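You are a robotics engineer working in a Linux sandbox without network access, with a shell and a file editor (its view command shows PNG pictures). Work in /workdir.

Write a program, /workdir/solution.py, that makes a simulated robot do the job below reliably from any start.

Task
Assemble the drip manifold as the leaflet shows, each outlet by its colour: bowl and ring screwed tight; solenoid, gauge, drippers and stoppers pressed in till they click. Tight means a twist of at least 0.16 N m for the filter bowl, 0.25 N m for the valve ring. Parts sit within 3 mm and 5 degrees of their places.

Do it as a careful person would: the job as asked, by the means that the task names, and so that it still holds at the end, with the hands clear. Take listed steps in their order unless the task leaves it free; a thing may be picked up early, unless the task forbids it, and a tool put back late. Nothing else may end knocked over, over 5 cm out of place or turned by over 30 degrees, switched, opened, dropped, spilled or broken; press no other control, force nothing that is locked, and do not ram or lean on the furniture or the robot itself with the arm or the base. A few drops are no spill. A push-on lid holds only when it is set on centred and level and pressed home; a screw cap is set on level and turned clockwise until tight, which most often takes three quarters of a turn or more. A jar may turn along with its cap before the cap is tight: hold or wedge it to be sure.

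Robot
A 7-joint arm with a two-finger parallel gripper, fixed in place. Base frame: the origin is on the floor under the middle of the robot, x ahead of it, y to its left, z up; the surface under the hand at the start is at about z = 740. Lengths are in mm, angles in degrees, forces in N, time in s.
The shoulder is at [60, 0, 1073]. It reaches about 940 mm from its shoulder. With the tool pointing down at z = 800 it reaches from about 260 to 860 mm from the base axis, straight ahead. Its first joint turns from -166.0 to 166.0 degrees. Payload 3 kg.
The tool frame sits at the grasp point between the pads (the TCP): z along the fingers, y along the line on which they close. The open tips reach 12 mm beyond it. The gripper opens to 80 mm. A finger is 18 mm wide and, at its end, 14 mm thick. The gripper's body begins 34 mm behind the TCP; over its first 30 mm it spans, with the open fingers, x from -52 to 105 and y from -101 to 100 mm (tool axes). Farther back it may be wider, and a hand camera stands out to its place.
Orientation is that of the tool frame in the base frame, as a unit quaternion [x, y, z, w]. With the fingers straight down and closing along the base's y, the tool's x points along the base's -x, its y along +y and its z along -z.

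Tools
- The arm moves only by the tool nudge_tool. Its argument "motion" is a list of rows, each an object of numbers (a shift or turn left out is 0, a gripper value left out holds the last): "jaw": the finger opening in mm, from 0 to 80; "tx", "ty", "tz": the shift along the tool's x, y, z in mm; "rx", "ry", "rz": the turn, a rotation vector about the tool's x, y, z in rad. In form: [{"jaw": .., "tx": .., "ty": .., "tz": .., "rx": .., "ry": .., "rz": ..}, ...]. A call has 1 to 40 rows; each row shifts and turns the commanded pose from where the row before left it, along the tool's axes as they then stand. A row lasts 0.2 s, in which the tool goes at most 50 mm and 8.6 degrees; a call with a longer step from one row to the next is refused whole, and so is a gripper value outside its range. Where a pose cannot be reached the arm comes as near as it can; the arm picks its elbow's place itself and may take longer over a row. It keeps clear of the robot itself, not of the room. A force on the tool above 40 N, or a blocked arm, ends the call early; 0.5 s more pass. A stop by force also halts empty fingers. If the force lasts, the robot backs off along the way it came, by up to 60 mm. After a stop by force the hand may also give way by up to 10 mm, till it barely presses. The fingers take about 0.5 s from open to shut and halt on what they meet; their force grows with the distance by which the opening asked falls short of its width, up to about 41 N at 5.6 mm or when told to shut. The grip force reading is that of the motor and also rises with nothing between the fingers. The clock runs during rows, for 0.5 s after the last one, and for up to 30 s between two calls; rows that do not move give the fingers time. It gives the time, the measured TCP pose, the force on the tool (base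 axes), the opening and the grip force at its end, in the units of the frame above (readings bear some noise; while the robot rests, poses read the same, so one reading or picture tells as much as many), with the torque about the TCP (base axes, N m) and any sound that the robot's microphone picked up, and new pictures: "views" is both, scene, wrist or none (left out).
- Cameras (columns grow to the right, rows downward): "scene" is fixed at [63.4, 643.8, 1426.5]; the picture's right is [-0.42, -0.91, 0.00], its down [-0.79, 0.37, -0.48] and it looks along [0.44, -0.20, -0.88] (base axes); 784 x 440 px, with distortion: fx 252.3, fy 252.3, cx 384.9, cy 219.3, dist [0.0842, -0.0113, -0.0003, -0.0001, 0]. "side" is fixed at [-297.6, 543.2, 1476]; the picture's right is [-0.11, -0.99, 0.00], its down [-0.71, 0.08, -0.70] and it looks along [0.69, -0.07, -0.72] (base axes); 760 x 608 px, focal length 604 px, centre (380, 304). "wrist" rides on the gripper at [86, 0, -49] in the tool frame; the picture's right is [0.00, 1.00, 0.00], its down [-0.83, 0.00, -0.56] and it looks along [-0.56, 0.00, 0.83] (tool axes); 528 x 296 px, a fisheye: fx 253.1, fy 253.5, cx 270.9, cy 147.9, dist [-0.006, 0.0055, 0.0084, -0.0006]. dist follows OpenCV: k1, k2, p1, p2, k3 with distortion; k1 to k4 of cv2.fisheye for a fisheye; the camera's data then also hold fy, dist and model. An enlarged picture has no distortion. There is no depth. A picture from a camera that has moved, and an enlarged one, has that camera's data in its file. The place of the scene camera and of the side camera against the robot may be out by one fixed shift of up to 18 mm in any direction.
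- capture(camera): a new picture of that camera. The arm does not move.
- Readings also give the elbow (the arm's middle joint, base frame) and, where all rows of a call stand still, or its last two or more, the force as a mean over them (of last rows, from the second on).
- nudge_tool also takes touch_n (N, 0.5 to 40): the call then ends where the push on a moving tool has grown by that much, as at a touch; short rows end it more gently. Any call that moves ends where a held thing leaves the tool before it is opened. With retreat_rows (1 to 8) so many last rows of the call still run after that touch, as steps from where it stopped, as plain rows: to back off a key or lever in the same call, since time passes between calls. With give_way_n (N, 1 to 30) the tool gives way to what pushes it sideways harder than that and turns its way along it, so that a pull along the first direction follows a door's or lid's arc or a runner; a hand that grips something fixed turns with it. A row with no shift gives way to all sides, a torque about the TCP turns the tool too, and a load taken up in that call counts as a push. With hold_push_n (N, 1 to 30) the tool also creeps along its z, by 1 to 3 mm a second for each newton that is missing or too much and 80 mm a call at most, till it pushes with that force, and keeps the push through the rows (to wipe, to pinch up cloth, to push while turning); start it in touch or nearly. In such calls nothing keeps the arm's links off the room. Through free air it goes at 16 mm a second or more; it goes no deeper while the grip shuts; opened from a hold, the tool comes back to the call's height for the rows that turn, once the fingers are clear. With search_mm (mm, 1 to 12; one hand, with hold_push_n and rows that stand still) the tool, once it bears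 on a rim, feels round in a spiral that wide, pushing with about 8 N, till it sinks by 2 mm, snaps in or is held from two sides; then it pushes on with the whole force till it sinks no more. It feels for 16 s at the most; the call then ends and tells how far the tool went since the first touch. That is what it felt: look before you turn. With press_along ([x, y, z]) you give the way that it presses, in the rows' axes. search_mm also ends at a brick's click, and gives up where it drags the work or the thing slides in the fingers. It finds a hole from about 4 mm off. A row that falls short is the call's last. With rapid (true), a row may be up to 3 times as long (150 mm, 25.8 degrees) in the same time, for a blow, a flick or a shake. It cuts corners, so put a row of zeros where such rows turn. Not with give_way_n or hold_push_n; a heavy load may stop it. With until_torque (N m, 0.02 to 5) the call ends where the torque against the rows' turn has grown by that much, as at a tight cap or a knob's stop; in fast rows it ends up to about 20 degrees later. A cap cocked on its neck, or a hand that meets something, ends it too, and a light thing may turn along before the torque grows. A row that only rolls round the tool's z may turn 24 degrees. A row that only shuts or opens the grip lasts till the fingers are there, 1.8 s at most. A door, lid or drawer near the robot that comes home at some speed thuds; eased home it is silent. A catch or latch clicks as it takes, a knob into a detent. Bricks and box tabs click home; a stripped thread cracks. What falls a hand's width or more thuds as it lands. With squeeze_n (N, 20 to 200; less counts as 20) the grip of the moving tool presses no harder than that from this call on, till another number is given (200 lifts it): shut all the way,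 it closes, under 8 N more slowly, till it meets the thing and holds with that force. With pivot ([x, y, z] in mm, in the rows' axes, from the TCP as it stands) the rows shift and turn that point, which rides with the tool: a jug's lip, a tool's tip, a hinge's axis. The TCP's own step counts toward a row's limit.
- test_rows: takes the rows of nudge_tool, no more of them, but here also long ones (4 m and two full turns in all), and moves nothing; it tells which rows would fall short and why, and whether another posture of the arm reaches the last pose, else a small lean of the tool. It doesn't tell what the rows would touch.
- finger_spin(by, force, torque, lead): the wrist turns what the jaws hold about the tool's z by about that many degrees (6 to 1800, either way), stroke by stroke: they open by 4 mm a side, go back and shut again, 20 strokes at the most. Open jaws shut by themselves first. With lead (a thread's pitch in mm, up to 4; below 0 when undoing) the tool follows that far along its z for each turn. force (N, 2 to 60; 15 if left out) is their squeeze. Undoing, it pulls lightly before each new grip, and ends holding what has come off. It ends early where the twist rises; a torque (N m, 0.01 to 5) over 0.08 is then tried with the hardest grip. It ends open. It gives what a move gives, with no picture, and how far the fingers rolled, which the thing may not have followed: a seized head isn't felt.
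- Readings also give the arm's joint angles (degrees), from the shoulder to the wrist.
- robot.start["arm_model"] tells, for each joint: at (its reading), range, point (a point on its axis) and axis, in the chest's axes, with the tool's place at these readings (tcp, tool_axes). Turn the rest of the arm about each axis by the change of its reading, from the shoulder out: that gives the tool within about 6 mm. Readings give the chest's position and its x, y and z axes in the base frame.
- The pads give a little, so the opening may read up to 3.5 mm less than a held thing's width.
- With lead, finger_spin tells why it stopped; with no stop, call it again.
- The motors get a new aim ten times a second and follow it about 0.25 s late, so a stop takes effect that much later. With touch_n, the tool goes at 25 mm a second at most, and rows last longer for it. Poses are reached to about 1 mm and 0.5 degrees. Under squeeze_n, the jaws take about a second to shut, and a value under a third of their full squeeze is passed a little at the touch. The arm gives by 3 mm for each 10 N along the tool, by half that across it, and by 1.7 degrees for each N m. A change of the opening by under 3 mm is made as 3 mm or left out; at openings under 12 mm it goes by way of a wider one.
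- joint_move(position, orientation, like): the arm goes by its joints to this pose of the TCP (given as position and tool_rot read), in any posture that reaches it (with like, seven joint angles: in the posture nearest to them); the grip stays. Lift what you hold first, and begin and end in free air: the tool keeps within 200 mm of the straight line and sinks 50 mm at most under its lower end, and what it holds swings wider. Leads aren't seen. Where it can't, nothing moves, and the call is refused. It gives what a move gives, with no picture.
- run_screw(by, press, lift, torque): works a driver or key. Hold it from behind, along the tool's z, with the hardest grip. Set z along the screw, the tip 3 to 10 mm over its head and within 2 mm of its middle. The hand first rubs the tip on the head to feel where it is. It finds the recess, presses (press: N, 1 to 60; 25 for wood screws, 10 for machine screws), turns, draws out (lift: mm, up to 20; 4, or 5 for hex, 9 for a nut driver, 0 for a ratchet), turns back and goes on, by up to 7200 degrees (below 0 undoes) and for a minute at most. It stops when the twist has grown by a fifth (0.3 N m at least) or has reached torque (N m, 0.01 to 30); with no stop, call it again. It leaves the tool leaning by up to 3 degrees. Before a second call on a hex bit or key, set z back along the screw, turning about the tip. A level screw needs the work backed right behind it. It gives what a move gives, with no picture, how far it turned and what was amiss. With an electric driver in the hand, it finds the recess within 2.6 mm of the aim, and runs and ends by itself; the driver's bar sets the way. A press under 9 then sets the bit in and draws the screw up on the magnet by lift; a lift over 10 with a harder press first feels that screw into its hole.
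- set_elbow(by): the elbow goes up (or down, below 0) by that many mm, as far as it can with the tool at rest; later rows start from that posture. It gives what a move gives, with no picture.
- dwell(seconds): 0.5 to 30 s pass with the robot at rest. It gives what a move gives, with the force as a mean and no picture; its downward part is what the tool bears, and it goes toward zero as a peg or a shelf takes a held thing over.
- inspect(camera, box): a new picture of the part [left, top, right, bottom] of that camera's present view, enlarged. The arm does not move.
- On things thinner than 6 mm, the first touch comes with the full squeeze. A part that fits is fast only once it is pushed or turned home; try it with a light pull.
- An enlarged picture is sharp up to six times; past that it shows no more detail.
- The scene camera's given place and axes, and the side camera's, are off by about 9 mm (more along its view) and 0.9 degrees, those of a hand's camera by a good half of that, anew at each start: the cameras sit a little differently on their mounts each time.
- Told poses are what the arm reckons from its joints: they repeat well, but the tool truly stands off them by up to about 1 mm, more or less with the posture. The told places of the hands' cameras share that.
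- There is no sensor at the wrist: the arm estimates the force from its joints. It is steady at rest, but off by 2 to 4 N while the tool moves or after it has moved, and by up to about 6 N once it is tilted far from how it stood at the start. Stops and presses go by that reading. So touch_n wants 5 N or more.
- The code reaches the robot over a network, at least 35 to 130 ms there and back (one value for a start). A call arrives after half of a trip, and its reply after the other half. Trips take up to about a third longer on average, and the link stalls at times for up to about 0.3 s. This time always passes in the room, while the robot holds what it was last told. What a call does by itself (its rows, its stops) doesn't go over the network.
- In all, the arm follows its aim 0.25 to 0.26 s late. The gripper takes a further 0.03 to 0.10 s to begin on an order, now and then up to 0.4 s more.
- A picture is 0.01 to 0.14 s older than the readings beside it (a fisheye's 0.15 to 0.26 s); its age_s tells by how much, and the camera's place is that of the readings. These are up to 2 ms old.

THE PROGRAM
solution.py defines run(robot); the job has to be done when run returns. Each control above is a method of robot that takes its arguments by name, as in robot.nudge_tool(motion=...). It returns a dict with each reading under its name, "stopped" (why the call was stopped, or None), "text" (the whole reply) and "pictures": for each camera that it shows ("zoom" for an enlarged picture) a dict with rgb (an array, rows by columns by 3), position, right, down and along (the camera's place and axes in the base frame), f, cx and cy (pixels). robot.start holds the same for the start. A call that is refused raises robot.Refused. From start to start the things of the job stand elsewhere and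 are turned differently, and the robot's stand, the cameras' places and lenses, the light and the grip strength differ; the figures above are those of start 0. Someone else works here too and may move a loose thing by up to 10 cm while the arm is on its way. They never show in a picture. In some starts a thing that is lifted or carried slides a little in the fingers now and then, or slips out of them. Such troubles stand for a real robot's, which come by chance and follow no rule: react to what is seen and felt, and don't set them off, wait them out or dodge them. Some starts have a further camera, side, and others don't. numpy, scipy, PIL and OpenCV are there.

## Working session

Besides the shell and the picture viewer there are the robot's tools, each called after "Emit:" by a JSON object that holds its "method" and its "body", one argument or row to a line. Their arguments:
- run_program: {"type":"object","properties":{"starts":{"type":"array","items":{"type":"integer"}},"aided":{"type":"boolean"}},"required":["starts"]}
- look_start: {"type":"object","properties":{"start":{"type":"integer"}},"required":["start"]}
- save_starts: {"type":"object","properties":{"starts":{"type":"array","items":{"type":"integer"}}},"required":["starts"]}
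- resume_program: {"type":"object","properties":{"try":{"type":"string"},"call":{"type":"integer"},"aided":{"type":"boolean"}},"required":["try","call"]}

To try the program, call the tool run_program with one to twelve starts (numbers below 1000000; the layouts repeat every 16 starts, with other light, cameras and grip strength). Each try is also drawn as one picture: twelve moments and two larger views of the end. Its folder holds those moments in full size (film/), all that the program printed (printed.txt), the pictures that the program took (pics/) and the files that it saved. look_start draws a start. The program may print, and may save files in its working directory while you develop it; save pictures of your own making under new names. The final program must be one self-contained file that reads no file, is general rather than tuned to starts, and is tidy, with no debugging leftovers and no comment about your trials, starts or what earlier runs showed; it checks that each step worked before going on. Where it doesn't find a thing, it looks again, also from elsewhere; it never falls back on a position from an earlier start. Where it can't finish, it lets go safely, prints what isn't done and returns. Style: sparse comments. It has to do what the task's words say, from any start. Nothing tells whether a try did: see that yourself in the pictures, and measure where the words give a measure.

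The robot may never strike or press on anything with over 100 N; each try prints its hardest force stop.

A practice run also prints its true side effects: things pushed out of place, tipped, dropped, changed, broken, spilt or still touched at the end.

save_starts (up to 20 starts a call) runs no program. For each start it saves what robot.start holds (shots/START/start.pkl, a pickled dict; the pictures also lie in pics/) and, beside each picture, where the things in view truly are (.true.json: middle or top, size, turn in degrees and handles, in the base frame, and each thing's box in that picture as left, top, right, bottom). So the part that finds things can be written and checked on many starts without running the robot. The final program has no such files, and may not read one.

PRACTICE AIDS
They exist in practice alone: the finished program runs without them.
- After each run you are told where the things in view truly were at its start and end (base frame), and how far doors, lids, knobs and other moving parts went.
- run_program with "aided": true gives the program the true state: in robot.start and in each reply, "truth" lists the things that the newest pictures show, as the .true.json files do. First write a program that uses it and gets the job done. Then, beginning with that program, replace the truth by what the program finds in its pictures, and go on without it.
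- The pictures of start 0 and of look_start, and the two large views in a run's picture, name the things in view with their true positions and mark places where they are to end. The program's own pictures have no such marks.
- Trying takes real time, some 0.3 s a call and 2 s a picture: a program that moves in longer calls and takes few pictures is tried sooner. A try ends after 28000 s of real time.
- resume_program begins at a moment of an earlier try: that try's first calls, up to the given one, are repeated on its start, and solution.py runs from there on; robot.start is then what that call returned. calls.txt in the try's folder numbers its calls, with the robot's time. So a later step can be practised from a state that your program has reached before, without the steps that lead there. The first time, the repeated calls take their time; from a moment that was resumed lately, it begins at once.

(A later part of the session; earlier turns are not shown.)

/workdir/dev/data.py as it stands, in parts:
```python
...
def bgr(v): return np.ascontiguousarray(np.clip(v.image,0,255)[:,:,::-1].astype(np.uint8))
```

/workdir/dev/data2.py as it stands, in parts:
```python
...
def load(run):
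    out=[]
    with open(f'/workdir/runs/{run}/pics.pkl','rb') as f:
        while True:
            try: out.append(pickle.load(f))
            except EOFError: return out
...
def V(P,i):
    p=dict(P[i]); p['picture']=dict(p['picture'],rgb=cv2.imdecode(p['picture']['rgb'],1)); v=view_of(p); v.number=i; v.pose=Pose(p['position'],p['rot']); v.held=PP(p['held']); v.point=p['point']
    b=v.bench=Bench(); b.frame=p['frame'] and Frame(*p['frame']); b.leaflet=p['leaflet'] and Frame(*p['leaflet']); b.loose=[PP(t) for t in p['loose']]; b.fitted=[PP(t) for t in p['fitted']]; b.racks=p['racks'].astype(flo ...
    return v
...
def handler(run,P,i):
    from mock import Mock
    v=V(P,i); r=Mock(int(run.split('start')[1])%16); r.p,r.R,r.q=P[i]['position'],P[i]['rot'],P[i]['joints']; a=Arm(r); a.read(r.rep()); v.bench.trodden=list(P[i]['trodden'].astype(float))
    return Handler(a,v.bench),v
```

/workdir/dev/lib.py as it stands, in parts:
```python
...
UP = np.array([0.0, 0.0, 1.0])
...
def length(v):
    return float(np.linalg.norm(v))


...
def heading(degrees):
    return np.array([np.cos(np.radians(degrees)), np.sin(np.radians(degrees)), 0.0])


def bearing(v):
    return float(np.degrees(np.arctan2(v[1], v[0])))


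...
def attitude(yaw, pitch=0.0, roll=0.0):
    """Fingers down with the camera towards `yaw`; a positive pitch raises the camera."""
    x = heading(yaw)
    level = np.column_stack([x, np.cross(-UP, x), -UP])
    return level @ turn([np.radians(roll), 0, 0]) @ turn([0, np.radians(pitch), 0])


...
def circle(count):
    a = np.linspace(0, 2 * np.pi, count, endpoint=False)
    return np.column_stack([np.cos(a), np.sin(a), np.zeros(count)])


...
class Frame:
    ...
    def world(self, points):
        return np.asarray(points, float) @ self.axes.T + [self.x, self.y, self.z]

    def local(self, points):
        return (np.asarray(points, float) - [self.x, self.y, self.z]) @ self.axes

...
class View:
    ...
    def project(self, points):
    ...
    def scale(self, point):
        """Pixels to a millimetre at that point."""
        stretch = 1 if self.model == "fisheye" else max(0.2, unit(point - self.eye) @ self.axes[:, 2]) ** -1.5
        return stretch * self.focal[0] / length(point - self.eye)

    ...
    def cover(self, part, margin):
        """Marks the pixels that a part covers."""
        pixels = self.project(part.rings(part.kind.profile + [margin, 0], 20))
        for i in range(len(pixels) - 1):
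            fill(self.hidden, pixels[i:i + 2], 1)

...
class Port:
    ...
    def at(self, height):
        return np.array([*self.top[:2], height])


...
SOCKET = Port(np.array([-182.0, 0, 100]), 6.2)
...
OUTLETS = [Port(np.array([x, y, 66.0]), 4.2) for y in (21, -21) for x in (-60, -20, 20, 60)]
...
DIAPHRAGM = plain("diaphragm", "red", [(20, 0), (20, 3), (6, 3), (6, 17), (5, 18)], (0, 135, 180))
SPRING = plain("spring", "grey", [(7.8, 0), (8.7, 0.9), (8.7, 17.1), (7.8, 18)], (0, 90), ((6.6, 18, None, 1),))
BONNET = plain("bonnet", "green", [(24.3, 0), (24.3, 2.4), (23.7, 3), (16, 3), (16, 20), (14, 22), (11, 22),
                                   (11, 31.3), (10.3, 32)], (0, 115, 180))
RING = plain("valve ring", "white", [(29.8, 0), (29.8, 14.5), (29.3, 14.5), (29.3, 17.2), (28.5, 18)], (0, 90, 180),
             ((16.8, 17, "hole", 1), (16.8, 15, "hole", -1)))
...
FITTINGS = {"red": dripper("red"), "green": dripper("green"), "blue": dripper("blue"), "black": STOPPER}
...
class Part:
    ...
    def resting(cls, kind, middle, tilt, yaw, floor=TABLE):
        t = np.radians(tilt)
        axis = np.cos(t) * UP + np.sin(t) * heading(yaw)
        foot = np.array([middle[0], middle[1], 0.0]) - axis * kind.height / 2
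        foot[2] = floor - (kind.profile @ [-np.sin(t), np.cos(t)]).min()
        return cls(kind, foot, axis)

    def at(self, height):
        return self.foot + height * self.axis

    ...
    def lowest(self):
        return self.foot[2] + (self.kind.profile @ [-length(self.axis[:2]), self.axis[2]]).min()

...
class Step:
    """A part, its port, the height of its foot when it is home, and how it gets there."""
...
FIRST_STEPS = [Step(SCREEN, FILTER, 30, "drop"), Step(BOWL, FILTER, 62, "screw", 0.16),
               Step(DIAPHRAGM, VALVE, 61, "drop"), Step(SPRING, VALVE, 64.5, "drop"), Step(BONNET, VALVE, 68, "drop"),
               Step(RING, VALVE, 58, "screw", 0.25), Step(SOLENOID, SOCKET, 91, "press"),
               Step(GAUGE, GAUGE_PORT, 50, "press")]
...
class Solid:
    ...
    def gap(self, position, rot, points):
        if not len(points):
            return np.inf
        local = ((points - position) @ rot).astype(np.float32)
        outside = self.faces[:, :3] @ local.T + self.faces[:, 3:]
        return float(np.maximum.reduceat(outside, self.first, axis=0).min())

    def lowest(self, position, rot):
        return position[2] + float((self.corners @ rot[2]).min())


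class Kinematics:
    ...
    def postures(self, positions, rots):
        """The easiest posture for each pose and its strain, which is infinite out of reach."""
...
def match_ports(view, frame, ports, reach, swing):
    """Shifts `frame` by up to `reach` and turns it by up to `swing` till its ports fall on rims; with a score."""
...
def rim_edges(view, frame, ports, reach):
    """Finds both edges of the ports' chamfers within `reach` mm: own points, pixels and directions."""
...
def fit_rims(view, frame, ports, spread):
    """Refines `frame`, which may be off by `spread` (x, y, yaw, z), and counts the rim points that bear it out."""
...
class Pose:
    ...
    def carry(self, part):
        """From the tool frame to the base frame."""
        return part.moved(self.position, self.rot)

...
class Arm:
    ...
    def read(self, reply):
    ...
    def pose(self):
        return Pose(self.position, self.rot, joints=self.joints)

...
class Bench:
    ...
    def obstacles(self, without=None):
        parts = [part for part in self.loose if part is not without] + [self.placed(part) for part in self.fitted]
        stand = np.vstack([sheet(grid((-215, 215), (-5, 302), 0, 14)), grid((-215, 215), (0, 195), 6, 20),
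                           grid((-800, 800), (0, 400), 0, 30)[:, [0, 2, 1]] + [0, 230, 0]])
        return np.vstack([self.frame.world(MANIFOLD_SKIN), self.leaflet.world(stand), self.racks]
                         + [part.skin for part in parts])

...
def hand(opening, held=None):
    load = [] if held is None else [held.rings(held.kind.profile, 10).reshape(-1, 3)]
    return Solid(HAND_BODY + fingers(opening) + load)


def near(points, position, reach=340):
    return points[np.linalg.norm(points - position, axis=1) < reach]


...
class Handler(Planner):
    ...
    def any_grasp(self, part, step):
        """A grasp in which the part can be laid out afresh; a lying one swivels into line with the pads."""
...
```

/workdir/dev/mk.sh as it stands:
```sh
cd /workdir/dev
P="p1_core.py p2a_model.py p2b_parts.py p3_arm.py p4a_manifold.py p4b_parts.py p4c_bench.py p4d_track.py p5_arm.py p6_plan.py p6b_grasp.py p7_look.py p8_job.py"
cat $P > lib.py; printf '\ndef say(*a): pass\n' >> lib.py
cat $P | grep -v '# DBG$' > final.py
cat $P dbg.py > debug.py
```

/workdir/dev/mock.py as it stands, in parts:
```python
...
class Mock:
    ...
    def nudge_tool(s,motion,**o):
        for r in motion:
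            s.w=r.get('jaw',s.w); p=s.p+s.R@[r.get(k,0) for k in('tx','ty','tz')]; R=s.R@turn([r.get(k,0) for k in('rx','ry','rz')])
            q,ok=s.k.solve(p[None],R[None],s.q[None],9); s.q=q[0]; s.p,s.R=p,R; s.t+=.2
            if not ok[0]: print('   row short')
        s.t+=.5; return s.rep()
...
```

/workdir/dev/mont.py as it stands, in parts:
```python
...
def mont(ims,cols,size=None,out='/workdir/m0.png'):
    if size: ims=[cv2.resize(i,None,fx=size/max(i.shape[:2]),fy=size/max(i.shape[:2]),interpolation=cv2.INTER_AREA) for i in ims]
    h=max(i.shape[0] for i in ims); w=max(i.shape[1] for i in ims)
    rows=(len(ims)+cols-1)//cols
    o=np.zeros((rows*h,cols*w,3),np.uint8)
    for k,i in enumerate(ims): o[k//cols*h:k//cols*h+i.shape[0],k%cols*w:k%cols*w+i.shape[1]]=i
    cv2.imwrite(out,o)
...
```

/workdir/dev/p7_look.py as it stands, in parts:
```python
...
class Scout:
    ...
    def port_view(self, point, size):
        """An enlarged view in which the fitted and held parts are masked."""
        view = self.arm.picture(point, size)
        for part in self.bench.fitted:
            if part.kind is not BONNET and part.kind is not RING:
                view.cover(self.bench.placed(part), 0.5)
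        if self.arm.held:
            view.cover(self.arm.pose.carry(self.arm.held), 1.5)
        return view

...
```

View /workdir/m0.png

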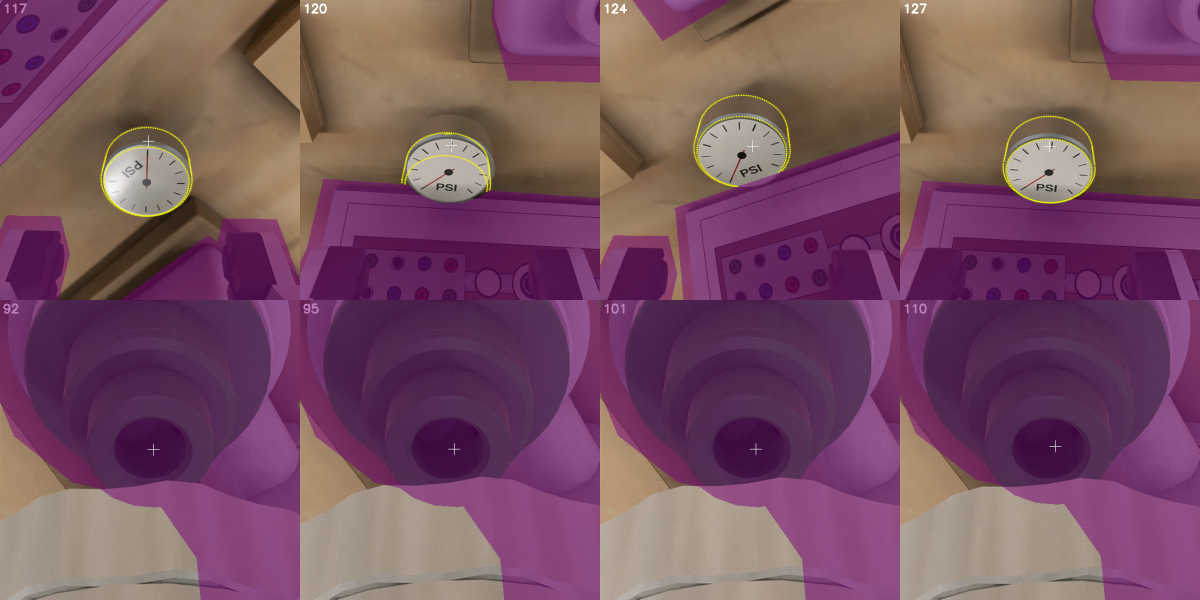

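```bash
cd /workdir/dev; export OMP_NUM_THREADS=1 OPENBLAS_NUM_THREADS=1; cat > t22.py <<'E'
from data2 import *
import sys
ims=[]
for a in sys.argv[1:]:
    r,ns=a.split(':'); P=load(r)
    for i in map(int,ns.split(',')):
        v=V(P,i); v.cover(v.pose.carry(v.held),1.5); f=v.bench.frame
        f1,sc=match_ports(v,f,[SOCKET],6,0); f2,sup=fit_rims(v,f1,[SOCKET],[2,2,.3,.1]); e=rim_edges(v,f2,[SOCKET],.45)
        print(i,f.local(f1.world(SOCKET.top))-SOCKET.top,round(sc,2),sup,len(e[0]), v.scale(f.world(SOCKET.top)))
        im=np.clip(bgr(v)*3.0,0,255).astype(np.uint8)
        for u in v.project(f2.world(SOCKET.top+7.2*circle(60))): cv2.circle(im,tuple(map(int,u*8-4)),6,(0,255,255),-1,cv2.LINE_AA,3)
        for u in e[1]: cv2.circle(im,tuple(map(int,u*8-4)),14,(0,0,255),-1,cv2.LINE_AA,3)
        c=v.project(f.world(SOCKET.top)).astype(int); ims.append(im[max(0,c[1]-120):c[1]+120,max(0,c[0]-120):c[0]+120])
mont(ims,4,300)
E
python3 t22.py 020_start135:92,95,101,110; for r in ../runs/020_*; do sed -n '/== valve ring/,/== gauge/p' $r/log.txt | grep "  port" | tr '\n' ' '; echo; done
```

```text
92 [0.  0.5 0. ] 0.54 32 40 10.238965022138679
95 [0. 1. 0.] 0.51 32 37 10.275980266511626
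101 [-0.  1.  0.] 0.52 33 40 10.273061755361363
110 [-0.5  1.5  0. ] 0.49 30 36 10.319355226635173
  port [-0.1  0.   0. ] 42 1 88   port [ 1.7 -2.2  0. ] 16 1 90   port [ 2.1 -4.   0. ] 42 1 100   port [-1.  -0.1  0. ] 39 1 116 
  port [ 1.9  1.1 -0. ] 15 1 92   port [-0.6 -1.8  0. ] 38 1 112 
  port [ 1.7 -1.1  0. ] 13 1 87   port [-1.7 -0.1  0. ] 36 1 103 
  port [-0.2 -0.5  0. ] 45 1 92   port [ 0.  -2.4  0. ] 42 1 107 
  port [-1.5 -0.8  0. ] 42 1 84   port [-1.8 -0.6  0. ] 38 1 99 
  port [-0.4  0.6  0. ] 41 1 81   port [ 0.2 -0.2  0. ] 42 1 96 
  port [-0.4 -0.1  0. ] 41 1 111   port [-1.  -0.6  0. ] 41 1 128 
  port [ 1.6 -0.3 -0. ] 11 1 92   port [ 1.2  0.3 -0. ] 8 1 95   port [1.2 0.3 0. ] 7 1 98   port [1.6 0.3 0. ] 5 1 101   port [1.3 0.1 0. ] 8 1 104   port [ 1.2  0.3 -0. ] 8 1 107   port [-0.5  1.6  0. ] 20 1 110   port [-0.5  0.7  0. ] 42 1 119 
  port [ 1.6 -1.6 -0. ] 15 1 97   port [-1.  -1.5  0. ] 32 1 113 
  port [ 0.2 -0.3  0. ] 42 1 94   port [-0.3 -0.7  0. ] 40 1 112 
  port [-0.4 -0.2  0. ] 41 1 90   port [-1.  -0.8  0. ] 38 1 103 
```

View /workdir/m0.png

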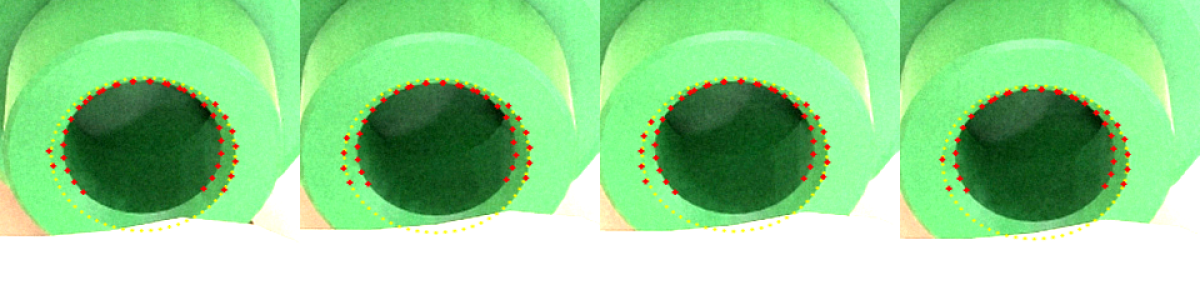

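```bash
cd /workdir/dev; export OMP_NUM_THREADS=1 OPENBLAS_NUM_THREADS=1; python3 - <<'E'
s=open('p7_look.py').read()
s=s.replace("""        for part in self.bench.fitted:
            if part.kind is not BONNET and part.kind is not RING:
""","""        shut = any(part.kind is BONNET for part in self.bench.fitted)
        for part in self.bench.fitted:
            if not (shut and part.kind in (DIAPHRAGM, SPRING, BONNET, RING)):
""")
open('p7_look.py','w').write(s)
E
sh mk.sh; grep -v "learn\|turned" ../runs/020_start128/log.txt | cut -c1-170 | sed -n '/== valve ring/,/== solenoid/p'; cat > t23.py <<'E'
from data2 import *
run='020_start143'; P=load(run)
h,v=handler(run,P,66)
part=[p for p in h.bench.loose if p.kind is DIAPHRAGM][0]; print(part.middle, length((part.middle-h.kinematics.shoulder)[:2]), h.bench.leaflet.local(part.middle))
obs=h.bench.obstacles(part); out=bearing(part.middle-h.kinematics.shoulder)
print(np.degrees(h.kinematics.low).round(),np.degrees(h.kinematics.high).round())
for pitch in (0,10,20,28,33,37,42,47,53,-10,-20,-28,-36):
    res=[]
    for dy in (0,20,40,90):
        rot=attitude(out+dy+(180 if pitch<0 else 0),pitch); pos=part.at(20)-3.2*rot[:,2]; s=hand(25)
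        j,st=h.kinematics.postures(pos[None],rot[None])
        res.append('gap %.0f low %.0f st %.1f q4 %.0f'%(s.gap(pos,rot,near(obs,pos)),s.lowest(pos,rot)-740,st[0],np.degrees(j[0,3])))
    print(pitch,' | '.join(res))
E
python3 t23.py
```

```text
== valve ring t 312.6
 pick valve ring [-335.8 -134.6    9. ] tilt 0 pitch 0 cost 0.1 t 312.6
  seen [-0.3 -0.8  0.2] 0.4
  in hand [-0.2  0.  16.8] w 58.8 86
  track [0.3 0.  0. ] score 0.46/0.46 n396 87
  port [-0.1  0.   0. ] 42 1 88
  aim yaw -20 cost 1.0 lift 0 [ 66.  21.  -1. 117.   0.  43. -49.]
     sink 11.3 [-0.  0.] [-2.8 -4.6  7.2] 
     sink 11.2 [-0.  0.] [-3.4 -6.3 11.4] 
  SEARCH 11.2
   found [-0.3 -1.5 11.4] [ 1.2 -0.9 11.4]
  TROUBLE the valve ring doesn't go in t 363.9
  track [-3.6  0.   1. ] score 0.27/0.07 n396 89
  port [ 1.7 -2.2  0. ] 16 1 90
  aim yaw -50 cost 0.9 lift 0 [ 64.  21.   2. 116.  -1.  43. -18.]
     sink 11.1 [-0.7  0.4] [-4.8 -1.4  4.5] 
     sink 11.1 [-0.7  0.4] [-5.3 -2.3  6.7] 
     sink 11.1 [-0.7  0.4] [-3.9 -2.3 10.2] 
  SEARCH 11.1
   found [-1.4 -1.5 10.9] [ 1.6 -1.2 10.9]
  TROUBLE the valve ring doesn't go in t 400.6
     sink 3.2 [0.6 0.5] [2.2 0.3 4.5] 
     sink 2.8 [0.8 0.3] [ 0.1 -1.1  6.9] 
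  parked [-188.8 -132.3   12.9] tilt 0
 pick valve ring [-188.8 -131.5    9.2] tilt 1 pitch 0 cost 0.1 t 422.2
  seen [-0.  -0.   0.2] 0.1
  in hand [ 0.1  0.  17.5] w 58.5 98
  track [-0.1 -0.2  0. ] score 0.65/0.65 n391 99
  port [ 2.1 -4.   0. ] 42 1 100
  aim yaw 10 cost 0.9 lift 0 [ 66.  21.   1. 116.  -1.  43. -78.]
     sink 7.1 [-0.7  0.2] [-0.8 -1.7  5.9] 
     sink 7.1 [-0.7  0.2] [-3.6 -5.1 10.8] 
  screw from 7.1 -48.0 62.0
   twists [0.3, 0.88]
realign [ 1.9 -2.9  0.1] 0.7789879085982534 193 101
== solenoid t 562.6Traceback (most recent call last):
  File "/workdir/dev/t23.py", line 4, in <module>
    part=[p for p in h.bench.loose if p.kind is DIAPHRAGM][0]; print(part.middle, length((part.middle-h.kinematics.shoulder)[:2]), h.bench.leaflet.local(part.middle))
         ~~~~~~~~~~~~~~~~~~~~~~~~~~~~~~~~~~~~~~~~~~~~~~~~~^^^
IndexError: list index out of range
```

View /workdir/runs/020_start143/film.png

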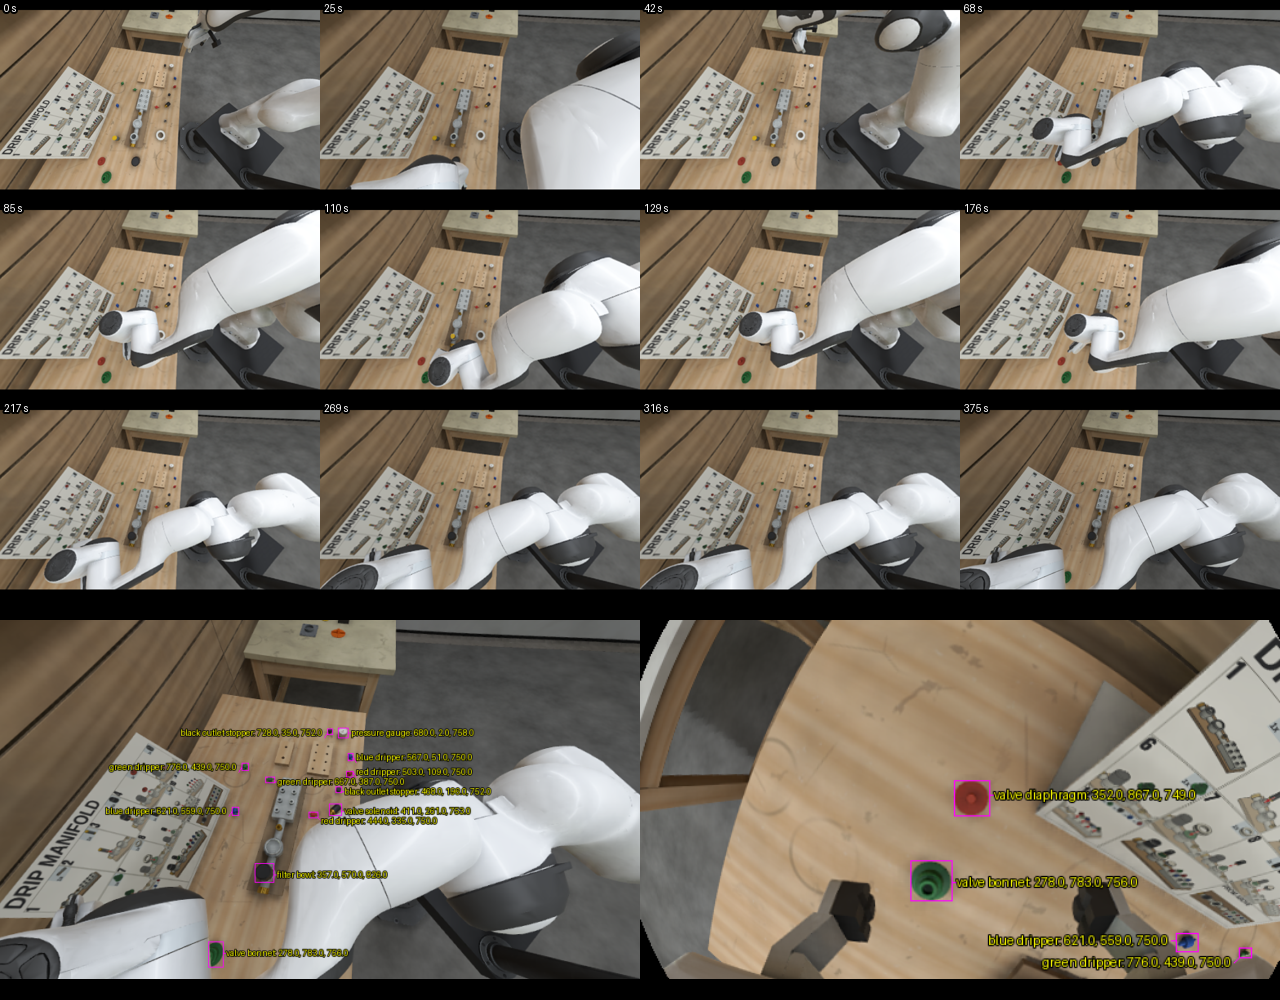

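```bash
cd /workdir/dev; export OMP_NUM_THREADS=1 OPENBLAS_NUM_THREADS=1; sed -i 's/h,v=handler(run,P,66)/h,v=handler(run,P,65)/' t23.py; python3 t23.py; for r in ../runs/020_* ../runs/017_*; do awk -v r=$(basename $r) '/^==/{s=$0} /  port/{p=$0} /sink/{k=$0} /SEARCH/{print r, s, p; print "      ", k} /   found/{print $0}' $r/log.txt; done | cut -c1-150
```

```text
020_start128 == valve ring t 312.6   port [-0.1  0.   0. ] 42 1 88
            sink 11.2 [-0.  0.] [-3.4 -6.3 11.4] 
   found [-0.3 -1.5 11.4] [ 1.2 -0.9 11.4]
020_start128 == valve ring t 312.6   port [ 1.7 -2.2  0. ] 16 1 90
            sink 11.1 [-0.7  0.4] [-3.9 -2.3 10.2] 
   found [-1.4 -1.5 10.9] [ 1.6 -1.2 10.9]
020_start129 == green dripper t 628.2   port [-0.4 -1.2  0.5] 154 4 132
            sink 10.7 [0.3 0.3] [-2.5 -0.1  8.8] 
   found [-1.2  1.7  1. ] [-2.   0.2  1. ]
020_start132 == green dripper t 622.5   port [-0.9 -0.4  0.7] 133 4 111
            sink 9.4 [-0.2 -0.4] [-3.1 -3.   9.4] 
   found [-1.3 -0.6  0.9] [-1.2 -0.7  0.9]
020_start132 == blue dripper t 758.9   port [-0.   0.3  0.5] 135 5 130
            sink 10.3 [ 0.3 -0. ] [-3.8 -0.3  9.7] 
   found [-1.1 -0.1  1.6] [-0.9 -0.7  1.6]
020_start135 == blue dripper t 750.0   port [-0.1  0.2  0.2] 160 5 148
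            sink 9.5 [ 0.2 -0.2] [-1.9 -1.8  8.2] 
   found [-1.  -0.6  1. ] [-0.9 -0.7  1. ]
020_start135 == black stopper t 1004.3   port [-0.  -0.2  0.1] 105 2 192
            sink 8.7 [-0.6 -0.5] [-3.  -1.6  9.7] 
   found [-0.8 -0.8  0.8] [-0.8 -0.9  0.8]
020_start141 == blue dripper t 935.9   port [0.2 0.2 0.1] 65 2 167
            sink 8.6 [-0.1  0. ] [-4.1 -4.2  9. ] 
   found [-1.4 -1.8  0.9] [ 1.4 -1.8  0.9]
017_start48 == blue dripper t 882.5   port [-0.  -0.   0.3] score 3.29 162 5 161
            sink 13.0 [-0.1 -0. ] [-4.7 -5.  10.2] 
   found [-1.5 -0.1  4.4] [-1.5 -0.2  4.4]
017_start48 == blue dripper t 1082.4   port [ 0.  -0.4  0.2] score 1.34 65 2 203
            sink 7.6 [-0.1 -0.4] [-4.1 -2.5  8.6] 
   found [-1.4 -1.4  0.1] [ 1.  -1.8  0.1]
017_start49 == valve ring t 325.6   port [ 2.2  0.  -0. ] score 0.38 14 1 101
            sink 13.0 [ 0.3 -0.1] [0.8 1.1 9.6] 
   found [-1.3  7.3 13.1] [-6.9 -2.7 13.1]
017_start49 == valve ring t 325.6   port [-2.6 -0.5  0. ] score 0.46 37 1 103
            sink 13.3 [0.4 0.2] [-4.7 -1.2  9.2] 
   found [-5.2 -3.1 13.3] [ 1.4 -5.9 13.3]
017_start49 == valve ring t 325.6   port [-0.4 -2.6  0. ] score 0.72 51 1 112
            sink 14.3 [0.7 0.6] [-3.1  1.8 12.5] 
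   found [-3.9 -1.9 13. ] [-1.7 -4.  13. ]
017_start49 == valve ring t 325.6   port [ 0.7 -2.7  0. ] score 0.50 37 1 114
            sink 14.4 [0.5 0.4] [-3.  -1.  12.6] 
   found [-1.3 -1.4 13.3] [ 0.1  1.9 13.3]
017_start49 == valve ring t 325.6   port [ 0.6 -3.2  0. ] score 0.55 42 1 123
            sink 14.2 [0.1 0.2] [-2.8 -0.4 10.9] 
   found [-4.4  2.2 14.2] [ 3.5  3.4 14.2]
017_start49 == valve ring t 325.6   port [-1.1 -4.3  0. ] score 0.62 48 1 125
            sink 14.3 [-0.2  0.2] [-3.1 -0.8  8.1] 
   found [-1.3 -4.7 14. ] [-4.9  0.4 14. ]
017_start49 == valve ring t 325.6   port [ 1.2 -4.2  0. ] score 0.65 42 1 134
            sink 17.6 [0.4 0.2] [-3.6 -1.1 12.2] 
   found [-4.7 -1.1 17. ] [-4.3  2.2 17. ]
017_start49 == valve ring t 325.6   port [ 0.3 -6.1  0. ] score 0.86 48 1 136
            sink 17.0 [ 0.7 -0. ] [-1.1 -2.8 10.3] 
   found [-1.   5.9 16.3] [-4.6  3.8 16.3]
017_start57 == green dripper t 705.7   port [-0.7 -1.3  0.6] score 2.86 141 4 140
            sink 9.9 [0.1 0.2] [-1.5 -1.8  8.7] 
   found [-0.9 -0.7  1. ] [-0.9 -0.8  1. ]
017_start57 == blue dripper t 825.1   port [0.2 0.4 0.5] score 3.61 138 5 159
            sink 11.0 [ 0.3 -0.1] [-2.2 -2.6  8.1] 
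   found [-1.8 -0.4  1.5] [-1.7 -0.6  1.5]
017_start57 == black stopper t 901.0   port [-0.   0.6 -0. ] score 1.79 112 3 166
            sink 8.7 [-0.7 -0.1] [-2.2 -2.5  9.4] 
   found [-1.3 -0.6  0.5] [-1.2 -0.7  0.5]
017_start57 == black stopper t 1121.8   port [ 0.1 -0.7  0.2] score 1.68 107 2 204
            sink 8.4 [ 0.1 -0.5] [-3.2 -6.  11.9] 
   found [-0.  -0.9  0.7] [ 0.1 -0.9  0.7]
017_start59 == red dripper t 631.6   port [0.  0.1 0.3] score 3.51 170 5 133
            sink 10.7 [ 0.4 -0.1] [-2.6  1.9  9.2] 
   found [-0.9  0.9  1.5] [-1.3 -0.1  1.5]
017_start59 == red dripper t 817.5   port [-0.3  0.6  0.5] score 1.43 77 2 179
            sink 11.2 [ 0.6 -0.4] [-1.2  1.6 13.5] 
   found [0.2 1.9 1.5] [-1.9 -0.5  1.5]
017_start62 == blue dripper t 727.7   port [-0.1  0.2  0.8] score 3.42 125 5 134
            sink 11.2 [0.5 0.1] [-0.9  0.2  8.3] 
   found [-3.   1.   1.5] [-3.1  0.7  1.5]Traceback (most recent call last):
  File "/workdir/dev/t23.py", line 4, in <module>
    part=[p for p in h.bench.loose if p.kind is DIAPHRAGM][0]; print(part.middle, length((part.middle-h.kinematics.shoulder)[:2]), h.bench.leaflet.local(part.middle))
         ~~~~~~~~~~~~~~~~~~~~~~~~~~~~~~~~~~~~~~~~~~~~~~~~~^^^
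IndexError: list index out of range
```

```bash
cd /workdir/dev; export OMP_NUM_THREADS=1 OPENBLAS_NUM_THREADS=1; grep -v "learn\|turned" ../runs/020_start128/log.txt | cut -c1-170 | sed -n '/== bonnet/,/== valve ring/p'; cat v2.py; cat > t24.py <<'E'
from data2 import *
import sys
for run in sys.argv[1:]:
    P=load(run)
    for i,p in enumerate(P):
        if p['why'].startswith('port_view<sight_port') and p['held'] and p['held'][0]=='valve ring' and p['truth']:
            v=V(P,i); T={t['name']:t for t in p['truth']}
            ring=v.pose.carry(v.held); s=''
            if 'valve ring' in T: s+=' ring err %s tilt %s'%(np.round(np.array(T['valve ring']['centre'])-ring.middle,1),T['valve ring'].get('tilt'))
            v.cover(ring,1.5); f=v.bench.frame; f1=match_ports(v,f,[SOCKET],6,0)[0]; f2,sup=fit_rims(v,f1,[SOCKET],[2,2,.3,.1])
            if 'valve bonnet' in T: s+=' bonnet err %s tilt %s'%(np.round(np.array(T['valve bonnet']['centre'])-f2.world(SOCKET.at(84)),1),T['valve bonnet'].get('tilt'))
            print(run,i,s,sup,np.round(f.local(f2.world(SOCKET.top))-SOCKET.top,1))
E
python3 t24.py $(cd ../runs; ls -d 020_*)
```

```text
== bonnet t 276.9
 pick bonnet [-403.8  -21.5   16.1] tilt 1 pitch 0 cost 0.1 t 276.9
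  seen [ 0.5 -0.9 -0.2] 1.2
  in hand [ 0.1  0.  21.2] w 30.6 79
  track [0.2 0.2 0. ] score 0.70/0.69 n392 80
  port [-0.1 -0.1 -0. ] 28 1 81
  aim yaw 50 cost 0.4 lift 0 [  66.   24.   -0.  117.   -0.   40. -119.]
     sink 0.5 [-0.2 -0.2] [-1.2  0.9  0.3] 
     sink 0.1 [-0.2 -0.1] [-0.8  1.   1.2] 
  home? [ 0.3 -0.2  0.9] tilt 2.0 score 0.90 agree 0.94 82
== valve ring t 312.6
from data2 import *
import sys
ims=[]
for a in sys.argv[1:]:
    r,ns=a.split(':'); P=load(r)
    for i in map(int,ns.split(',')):
        v=V(P,i); v.bench.mask(v); im=draw(v); im[v.hidden>0]=im[v.hidden>0]//2+np.uint8([60,0,60]); c=v.colours
        m=np.dstack([c['blue']+c['grey'],c['green']+c['grey']*.6+c['yellow'],c['red']+c['yellow']+c['black']*.5]); m=(np.clip(m,0,1)*255).astype(np.uint8)
        ims+=[im,m]
mont(ims,6,220)
020_start128 88  ring err [-0.9  0.6  0.9] tilt 0 bonnet err [-0.5 -0.2  0.2] tilt 0 50 [-0.2  0.1  0. ]
020_start128 90  ring err [-0.8  0.8  0. ] tilt 1 bonnet err [-0.8 -0.1  0.2] tilt 0 46 [ 0.8 -0.5  0. ]
020_start128 100  ring err [-0.3  0.3  0.5] tilt 1 bonnet err [-0.2  0.3  0.2] tilt 0 57 [ 2.1 -4.   0. ]
020_start129 92  ring err [-0.9 -0.9  0.2] tilt 1 bonnet err [-1.1 -0.6  0. ] tilt 0 46 [0.3 1.9 0. ]
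020_start130 87  ring err [ 0.5 -0.5  0.9] tilt 1 bonnet err [0.1 0.3 0.2] tilt 0 44 [ 0.  -0.2  0. ]
020_start131 92  ring err [ 0.3 -1.6 -0. ] tilt 1 bonnet err [-0.2 -0.8  0.1] tilt 0 52 [-0.2 -0.5  0. ]
020_start132 84  ring err [ 0.2 -1.2 -0.5] tilt 1 bonnet err [-0.  -1.1 -0.1] tilt 0 50 [-1.5 -0.8  0. ]
020_start133 81  ring err [0.  0.6 0.2] tilt 1 bonnet err [0.1 0.7 0. ] tilt 0 49 [-0.4  0.6  0. ]
020_start134 111  ring err [0.3 0.3 0.6] tilt 1 bonnet err [-0.2 -0.1  0.4] tilt 0 49 [-0.4 -0.1  0. ]
020_start135 92  ring err [-0.3 -0.   0.7] tilt 0 bonnet err [ 0.3 -0.3  0.2] tilt 0 32 [-0.2  0.8  0. ]
020_start135 95  ring err [ 0.  -0.6  0.3] tilt 1 bonnet err [ 0.3 -0.5  0.2] tilt 0 32 [-0.1  1.3  0. ]
020_start135 98  ring err [ 0.4 -0.3  0.1] tilt 1 bonnet err [ 0.3 -0.4  0.2] tilt 0 30 [-0.1  1.4  0. ]
020_start135 101  ring err [ 0.4 -0.4  0.4] tilt 1 bonnet err [ 0.1 -0.4  0.2] tilt 0 33 [0.2 1.3 0. ]
020_start135 104  ring err [ 0.  -0.5  0.1] tilt 1 bonnet err [ 0.1 -0.2  0.2] tilt 0 35 [0.3 1.4 0. ]
020_start135 107  ring err [0.5 0.3 0.1] tilt 1 bonnet err [ 0.1 -0.4  0.2] tilt 0 34 [0.2 1.5 0. ]
020_start135 110  ring err [-0.1 -0.1  0.4] tilt 0 bonnet err [ 0.3 -0.6  0.2] tilt 0 30 [-0.5  1.7  0. ]
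020_start136 97  ring err [-0.4 -0.1 -0.2] tilt 0 bonnet err [ 0.5 -0.8  0.3] tilt 0 47 [ 0.2 -0.4  0. ]
020_start137 94  ring err [0.4 0.4 0.3] tilt 1 bonnet err [ 0.1 -0.2  0.2] tilt 0 51 [ 0.2 -0.2  0. ]
020_start141 90  ring err [ 0.4 -0.5  0.2] tilt 1 bonnet err [-0.1  0.1  0.2] tilt 0 50 [-0.4 -0.2  0. ]
```

```bash
cd /workdir/dev; grep -n "search_mm" ../runs/020_start128/calls.txt | cut -c1-200; head -3 ../runs/020_start128/calls.txt | cut -c1-200; n=$(grep -n "search_mm" ../runs/020_start128/calls.txt | head -1 | cut -d: -f1); sed -n "$((n-6)),$((n+1))p" ../runs/020_start128/calls.txt | cut -c1-220; export OMP_NUM_THREADS=1; sed -i 's/h,v=handler(run,P,65)/h,v=handler(run,P,len(P)-1)/; s/^part=\[p.*\[0\];/part=Part.resting(DIAPHRAGM,[352,867],0,0); h.bench.loose=[p for p in h.bench.loose if p.kind is not DIAPHRAGM];/' t23.py; python3 t23.py
```

```text
1 2.9 s joint_move
2 3.6 s nudge_tool
3 3.7 s capture
[352. 867. 749.] 914.7360415682767 [-278.38  -28.81    9.  ]
[-164.  -99. -164.    6. -164.  -33. -209.] [164.  99. 164. 174. 164. 179. 119.]
0 gap -1 low 11 st inf q4 9 | gap -10 low 11 st inf q4 45 | gap -1 low 11 st inf q4 35 | gap 25 low 11 st inf q4 15
10 gap 6 low 10 st inf q4 21 | gap -10 low 10 st inf q4 48 | gap -8 low 10 st inf q4 32 | gap 22 low 10 st inf q4 11
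20 gap 7 low 9 st inf q4 37 | gap -6 low 9 st inf q4 10 | gap -11 low 9 st inf q4 32 | gap 13 low 9 st inf q4 9
28 gap 12 low 8 st inf q4 9 | gap -5 low 8 st inf q4 15 | gap -16 low 8 st inf q4 32 | gap 1 low 8 st inf q4 9
33 gap 15 low 8 st inf q4 30 | gap -5 low 8 st inf q4 15 | gap -16 low 8 st inf q4 32 | gap -8 low 8 st inf q4 9
37 gap 15 low 8 st inf q4 42 | gap -4 low 8 st inf q4 15 | gap -16 low 8 st inf q4 32 | gap -14 low 8 st inf q4 9
42 gap 12 low 7 st inf q4 46 | gap -3 low 7 st inf q4 12 | gap -16 low 7 st inf q4 32 | gap -17 low 7 st inf q4 9
47 gap 10 low 7 st inf q4 28 | gap -1 low 7 st inf q4 9 | gap -17 low 7 st inf q4 32 | gap -18 low 7 st inf q4 9
53 gap 7 low 7 st inf q4 30 | gap -1 low 7 st inf q4 9 | gap -17 low 7 st inf q4 32 | gap -21 low 7 st inf q4 9
-10 gap 6 low 10 st inf q4 10 | gap -10 low 10 st inf q4 10 | gap -8 low 10 st inf q4 10 | gap 1 low 10 st inf q4 21
-20 gap 7 low 9 st inf q4 13 | gap -6 low 9 st inf q4 13 | gap -11 low 9 st inf q4 12 | gap -7 low 9 st inf q4 32
-28 gap 12 low 8 st inf q4 17 | gap -5 low 8 st inf q4 16 | gap -16 low 8 st inf q4 15 | gap -7 low 8 st inf q4 32
-36 gap 7 low 6 st inf q4 26 | gap -4 low 6 st inf q4 25 | gap -16 low 6 st inf q4 23 | gap -11 low 6 st inf q4 38sed: invalid option -- '6'
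Usage: sed [OPTION]... {script-only-if-no-other-script} [input-file]...

  -n, --quiet, --silent
                 suppress automatic printing of pattern space
      --debug
                 annotate program execution
  -e script, --expression=script
                 add the script to the commands to be executed
  -f script-file, --file=script-file
                 add the contents of script-file to the commands to be executed
  --follow-symlinks
                 follow symlinks when processing in place
  -i[SUFFIX], --in-place[=SUFFIX]
                 edit files in place (makes backup if SUFFIX supplied)
  -l N, --line-length=N
                 specify the desired line-wrap length for the 'l' command
  --posix
                 disable all GNU extensions.
  -E, -r, --regexp-extended
                 use extended regular expressions in the script
                 (for portability use POSIX -E).
  -s, --separate
                 consider files as separate rather than as a single,
                 continuous long stream.
      --sandbox
                 operate in sandbox mode (disable e/r/w commands).
  -u, --unbuffered
                 load minimal amounts of data from the input files and flush
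                 the output buffers more often
  -z, --null-data
                 separate lines by NUL characters
      --help     display this help and exit
      --version  output version information and exit

If no -e, --expression, -f, or --file option is given, then the first
non-option argument is taken as the sed script to interpret.  All
remaining arguments are names of input files; if no input files are
specified, then the standard input is read.

GNU sed home page: <https://www.gnu.org/software/sed/>.
General help using GNU software: <https://www.gnu.org/gethelp/>.
```

```bash
cd /workdir/dev; export OMP_NUM_THREADS=1; cat > t25.py <<'E'
from data2 import *
import glob,json
run='020_start143'; P=load(run)
h,v=handler(run,P,len(P)-1); h.bench.loose=[]; K=h.kinematics
for pitch in (0,20,33,42,47,53,-20,-36):
    rs=np.arange(780,920,2.); d=heading(85); rot=attitude(85+(180 if pitch<0 else 0),pitch)
    j,st=K.postures(K.shoulder*[1,1,0]+rs[:,None]*d+757*UP,np.tile(rot,(len(rs),1,1))); ok=np.isfinite(st)
    print(pitch,rs[ok].max(),ok.sum(),round(st[ok][-1],1),np.degrees(j[ok][-1]).round())
for st in FIRST_STEPS+[Step(FITTINGS['red'],OUTLETS[0],55,'press')]:
  for tilt,yaw in [(0,0)] if st.kind.rests[0]==0 else [(90,85),(90,130),(90,175),(90,265)]:
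    for r in range(910,780,-6):
        part=Part.resting(st.kind,K.shoulder+r*heading(85),tilt,yaw)
        g=h.any_grasp(part,st)
        if g: print(st.kind.name,tilt,yaw,r,round(np.degrees(np.arcsin(g.pose.rot[2,0]))),round(g.pose.cost,1)); break
E
python3 t25.py; grep -n "" ../runs/020_start128/calls.txt | awk '$2>340 && $2<366' | cut -c1-120
```

```text
0 798.0 10 3.1 [  85.   81.    1.   32.   -1.   67. -180.]
20 856.0 39 3.8 [  84.   85.    2.   31.   -3.   44. -179.]
33 880.0 51 5.0 [  85.   89.    0.   29.   -0.   29. -180.]
42 888.0 55 5.1 [  85.   91.    1.   30.   -2.   16. -179.]
47 888.0 55 4.1 [  84.   91.    1.   35.   -2.    8. -179.]
53 888.0 55 6.5 [  84.   95.    2.   30.   -5.    2. -177.]
-20 856.0 39 3.2 [85. 85.  0. 32. -0. 43.  0.]
-36 882.0 52 3.1 [85. 87.  0. 35. -0. 22.  0.]
filter screen 0 0 904 47 6.4
filter bowl 0 0 898 47 9.9
diaphragm 0 0 892 47 7.1
spring 0 0 892 47 7.9
bonnet 0 0 892 47 7.7
valve ring 0 0 886 42 5.6
solenoid 90 85 886 47 7.9
solenoid 90 130 886 47 14.4
solenoid 90 175 892 42 12.4
solenoid 90 265 898 46 11.1
gauge 0 0 892 47 6.1
red dripper 90 85 892 47 11.6
red dripper 90 130 886 53 12.4
red dripper 90 175 892 42 12.4
red dripper 90 265 892 47 8.6
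307:307 340.4 s nudge_tool
308:308 341.5 s nudge_tool
309:309 342.7 s nudge_tool
310:310 343.9 s nudge_tool
311:311 345.0 s nudge_tool
312:312 346.2 s nudge_tool
313:313 347.4 s nudge_tool
314:314 348.6 s nudge_tool
315:315 349.7 s nudge_tool
316:316 350.9 s nudge_tool
317:317 352.1 s nudge_tool
318:318 353.2 s nudge_tool
319:319 354.4 s nudge_tool
320:320 355.6 s nudge_tool
321:321 356.7 s nudge_tool
322:322 357.9 s nudge_tool
323:323 362.7 s nudge_tool
324:324 363.9 s nudge_tool
325:325 365.1 s nudge_tool
```

```bash
cd /workdir; cat > solution.py <<'E'
import numpy as np
def show(t,r): print(t,np.round(r['position'],1),r.get('mean force',r['contact_force']),r['moment'],r['stopped'],[ (x['name'][-6:],x['centre'],x.get('tilt')) for x in (r.get('truth') or {}).get('things',[]) if x['name'] in('valve ring','valve bonnet')] if isinstance(r.get('truth'),dict) else '')
def run(robot):
    Z={'tx':0}
    show('start',robot.nudge_tool(motion=[Z,Z],views='wrist'))
    for a in (-0.1,-0.1,-0.1,0.1,0.1,0.1,0.1,0.1,0.1):
        show('twist %.1f'%a,robot.nudge_tool(motion=[{'rz':a},Z,Z]))
    show('end',robot.nudge_tool(motion=[Z,Z],views='wrist'))
E
```

```text
(no output)
```

Emit:
{"method": "resume_program", "body": {
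  "try": "020_start128",
  "call": 322,
  "aided": true
}}

```text
start 128: the program ran to its end; ended at 370 s after 11 calls; force stops 0; side effects: drip ring is still touched; picture: runs/021_start128/film.png
truly, at the start (base frame, mm): filter screen middle [369.0, 741.0, 775.0], turned -96.0 degrees; valve diaphragm middle [258.0, 789.0, 749.0], turned 127.0 degrees; diaphragm spring middle [324.0, 711.0, 749.0], turned 100.0 degrees; valve bonnet middle [132.0, 687.0, 756.0], turned 115.0 degrees; filter bowl middle [16.0, 615.0, 763.0], turned -159.0 degrees; valve ring middle [100.0, 559.0, 749.0], turned -71.0 degrees; valve solenoid middle [747.0, 291.0, 753.0], turned -137.0 degrees; pressure gauge middle [688.0, 175.0, 758.0], turned -149.0 degrees; red dripper middle [319.0, 293.0, 750.0], turned -149.0 degrees; blue dripper middle [716.0, 469.0, 750.0], turned -167.0 degrees; black outlet stopper middle [679.0, 91.0, 750.0], turned -105.0 degrees; green dripper middle [497.0, 502.0, 750.0], turned -129.0 degrees; green dripper middle [546.0, 297.0, 750.0], turned -108.0 degrees; red dripper middle [543.0, 552.0, 750.0], turned 100.0 degrees; blue dripper middle [749.0, 397.0, 750.0], turned 85.0 degrees; black outlet stopper middle [575.0, 462.0, 752.0], turned -165.0 degrees
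truly, at the end (base frame, mm): filter screen middle [249.0, 602.0, 805.0], turned -41.0 degrees; valve diaphragm middle [304.0, 547.0, 810.0], turned -174.0 degrees; diaphragm spring middle [305.0, 546.0, 814.0], turned 90.0 degrees; valve bonnet middle [304.0, 547.0, 824.0], turned 105.0 degrees; filter bowl middle [249.0, 602.0, 826.0], turned -164.0 degrees; valve ring middle [304.0, 547.0, 814.0], turned 145.0 degrees; valve solenoid middle [747.0, 291.0, 753.0], turned -137.0 degrees; pressure gauge middle [688.0, 175.0, 758.0], turned -149.0 degrees; red dripper middle [319.0, 293.0, 750.0], turned -149.0 degrees; blue dripper middle [716.0, 469.0, 750.0], turned -167.0 degrees; black outlet stopper middle [679.0, 91.0, 750.0], turned -105.0 degrees; green dripper middle [497.0, 502.0, 750.0], turned -129.0 degrees; green dripper middle [546.0, 297.0, 750.0], turned -108.0 degrees; red dripper middle [543.0, 552.0, 750.0], turned 100.0 degrees; blue dripper middle [749.0, 397.0, 750.0], turned 85.0 degrees; black outlet stopper middle [575.0, 462.0, 752.0], turned -165.0 degrees
start [304.5 545.9 825.9] [-1.52, -1.49, 3.14] [0.01, 0.04, -0.01] None 
twist -0.1 [304.5 546.1 826. ] [-0.91, -0.06, 2.08] [-0.12, -0.09, -0.46] None 
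twist -0.1 [304.3 546.4 826. ] [-1.66, 0.41, 4.28] [-0.12, -0.05, -0.8] None 
twist -0.1 [304.7 545.8 826. ] [-0.19, 0.11, 2.78] [0.06, 0.03, -0.59] None 
twist 0.1 [304.7 545.8 826. ] [0.65, 0.47, 2.67] [-0.22, 0.02, 0.27] None 
twist 0.1 [304.6 545.8 826. ] [1.43, -0.92, 2.97] [0.04, 0.16, 0.13] None 
twist 0.1 [304.6 545.8 825.9] [-0.61, 0.05, 2.71] [-0.04, -0.13, 0.03] None 
twist 0.1 [304.5 545.8 825.9] [-1.32, -0.08, 5.07] [-0.1, -0.11, 0.03] None 
twist 0.1 [304.5 545.8 825.9] [0.41, 0.43, 3.44] [-0.16, -0.09, 0.14] None 
twist 0.1 [304.5 545.8 825.8] [0.19, -0.82, 4.39] [0.02, 0.12, 0.08] None 
end [304.5 545.8 825.8] [0.39, -0.78, 4.34] [0.03, 0.14, 0.07] None
```

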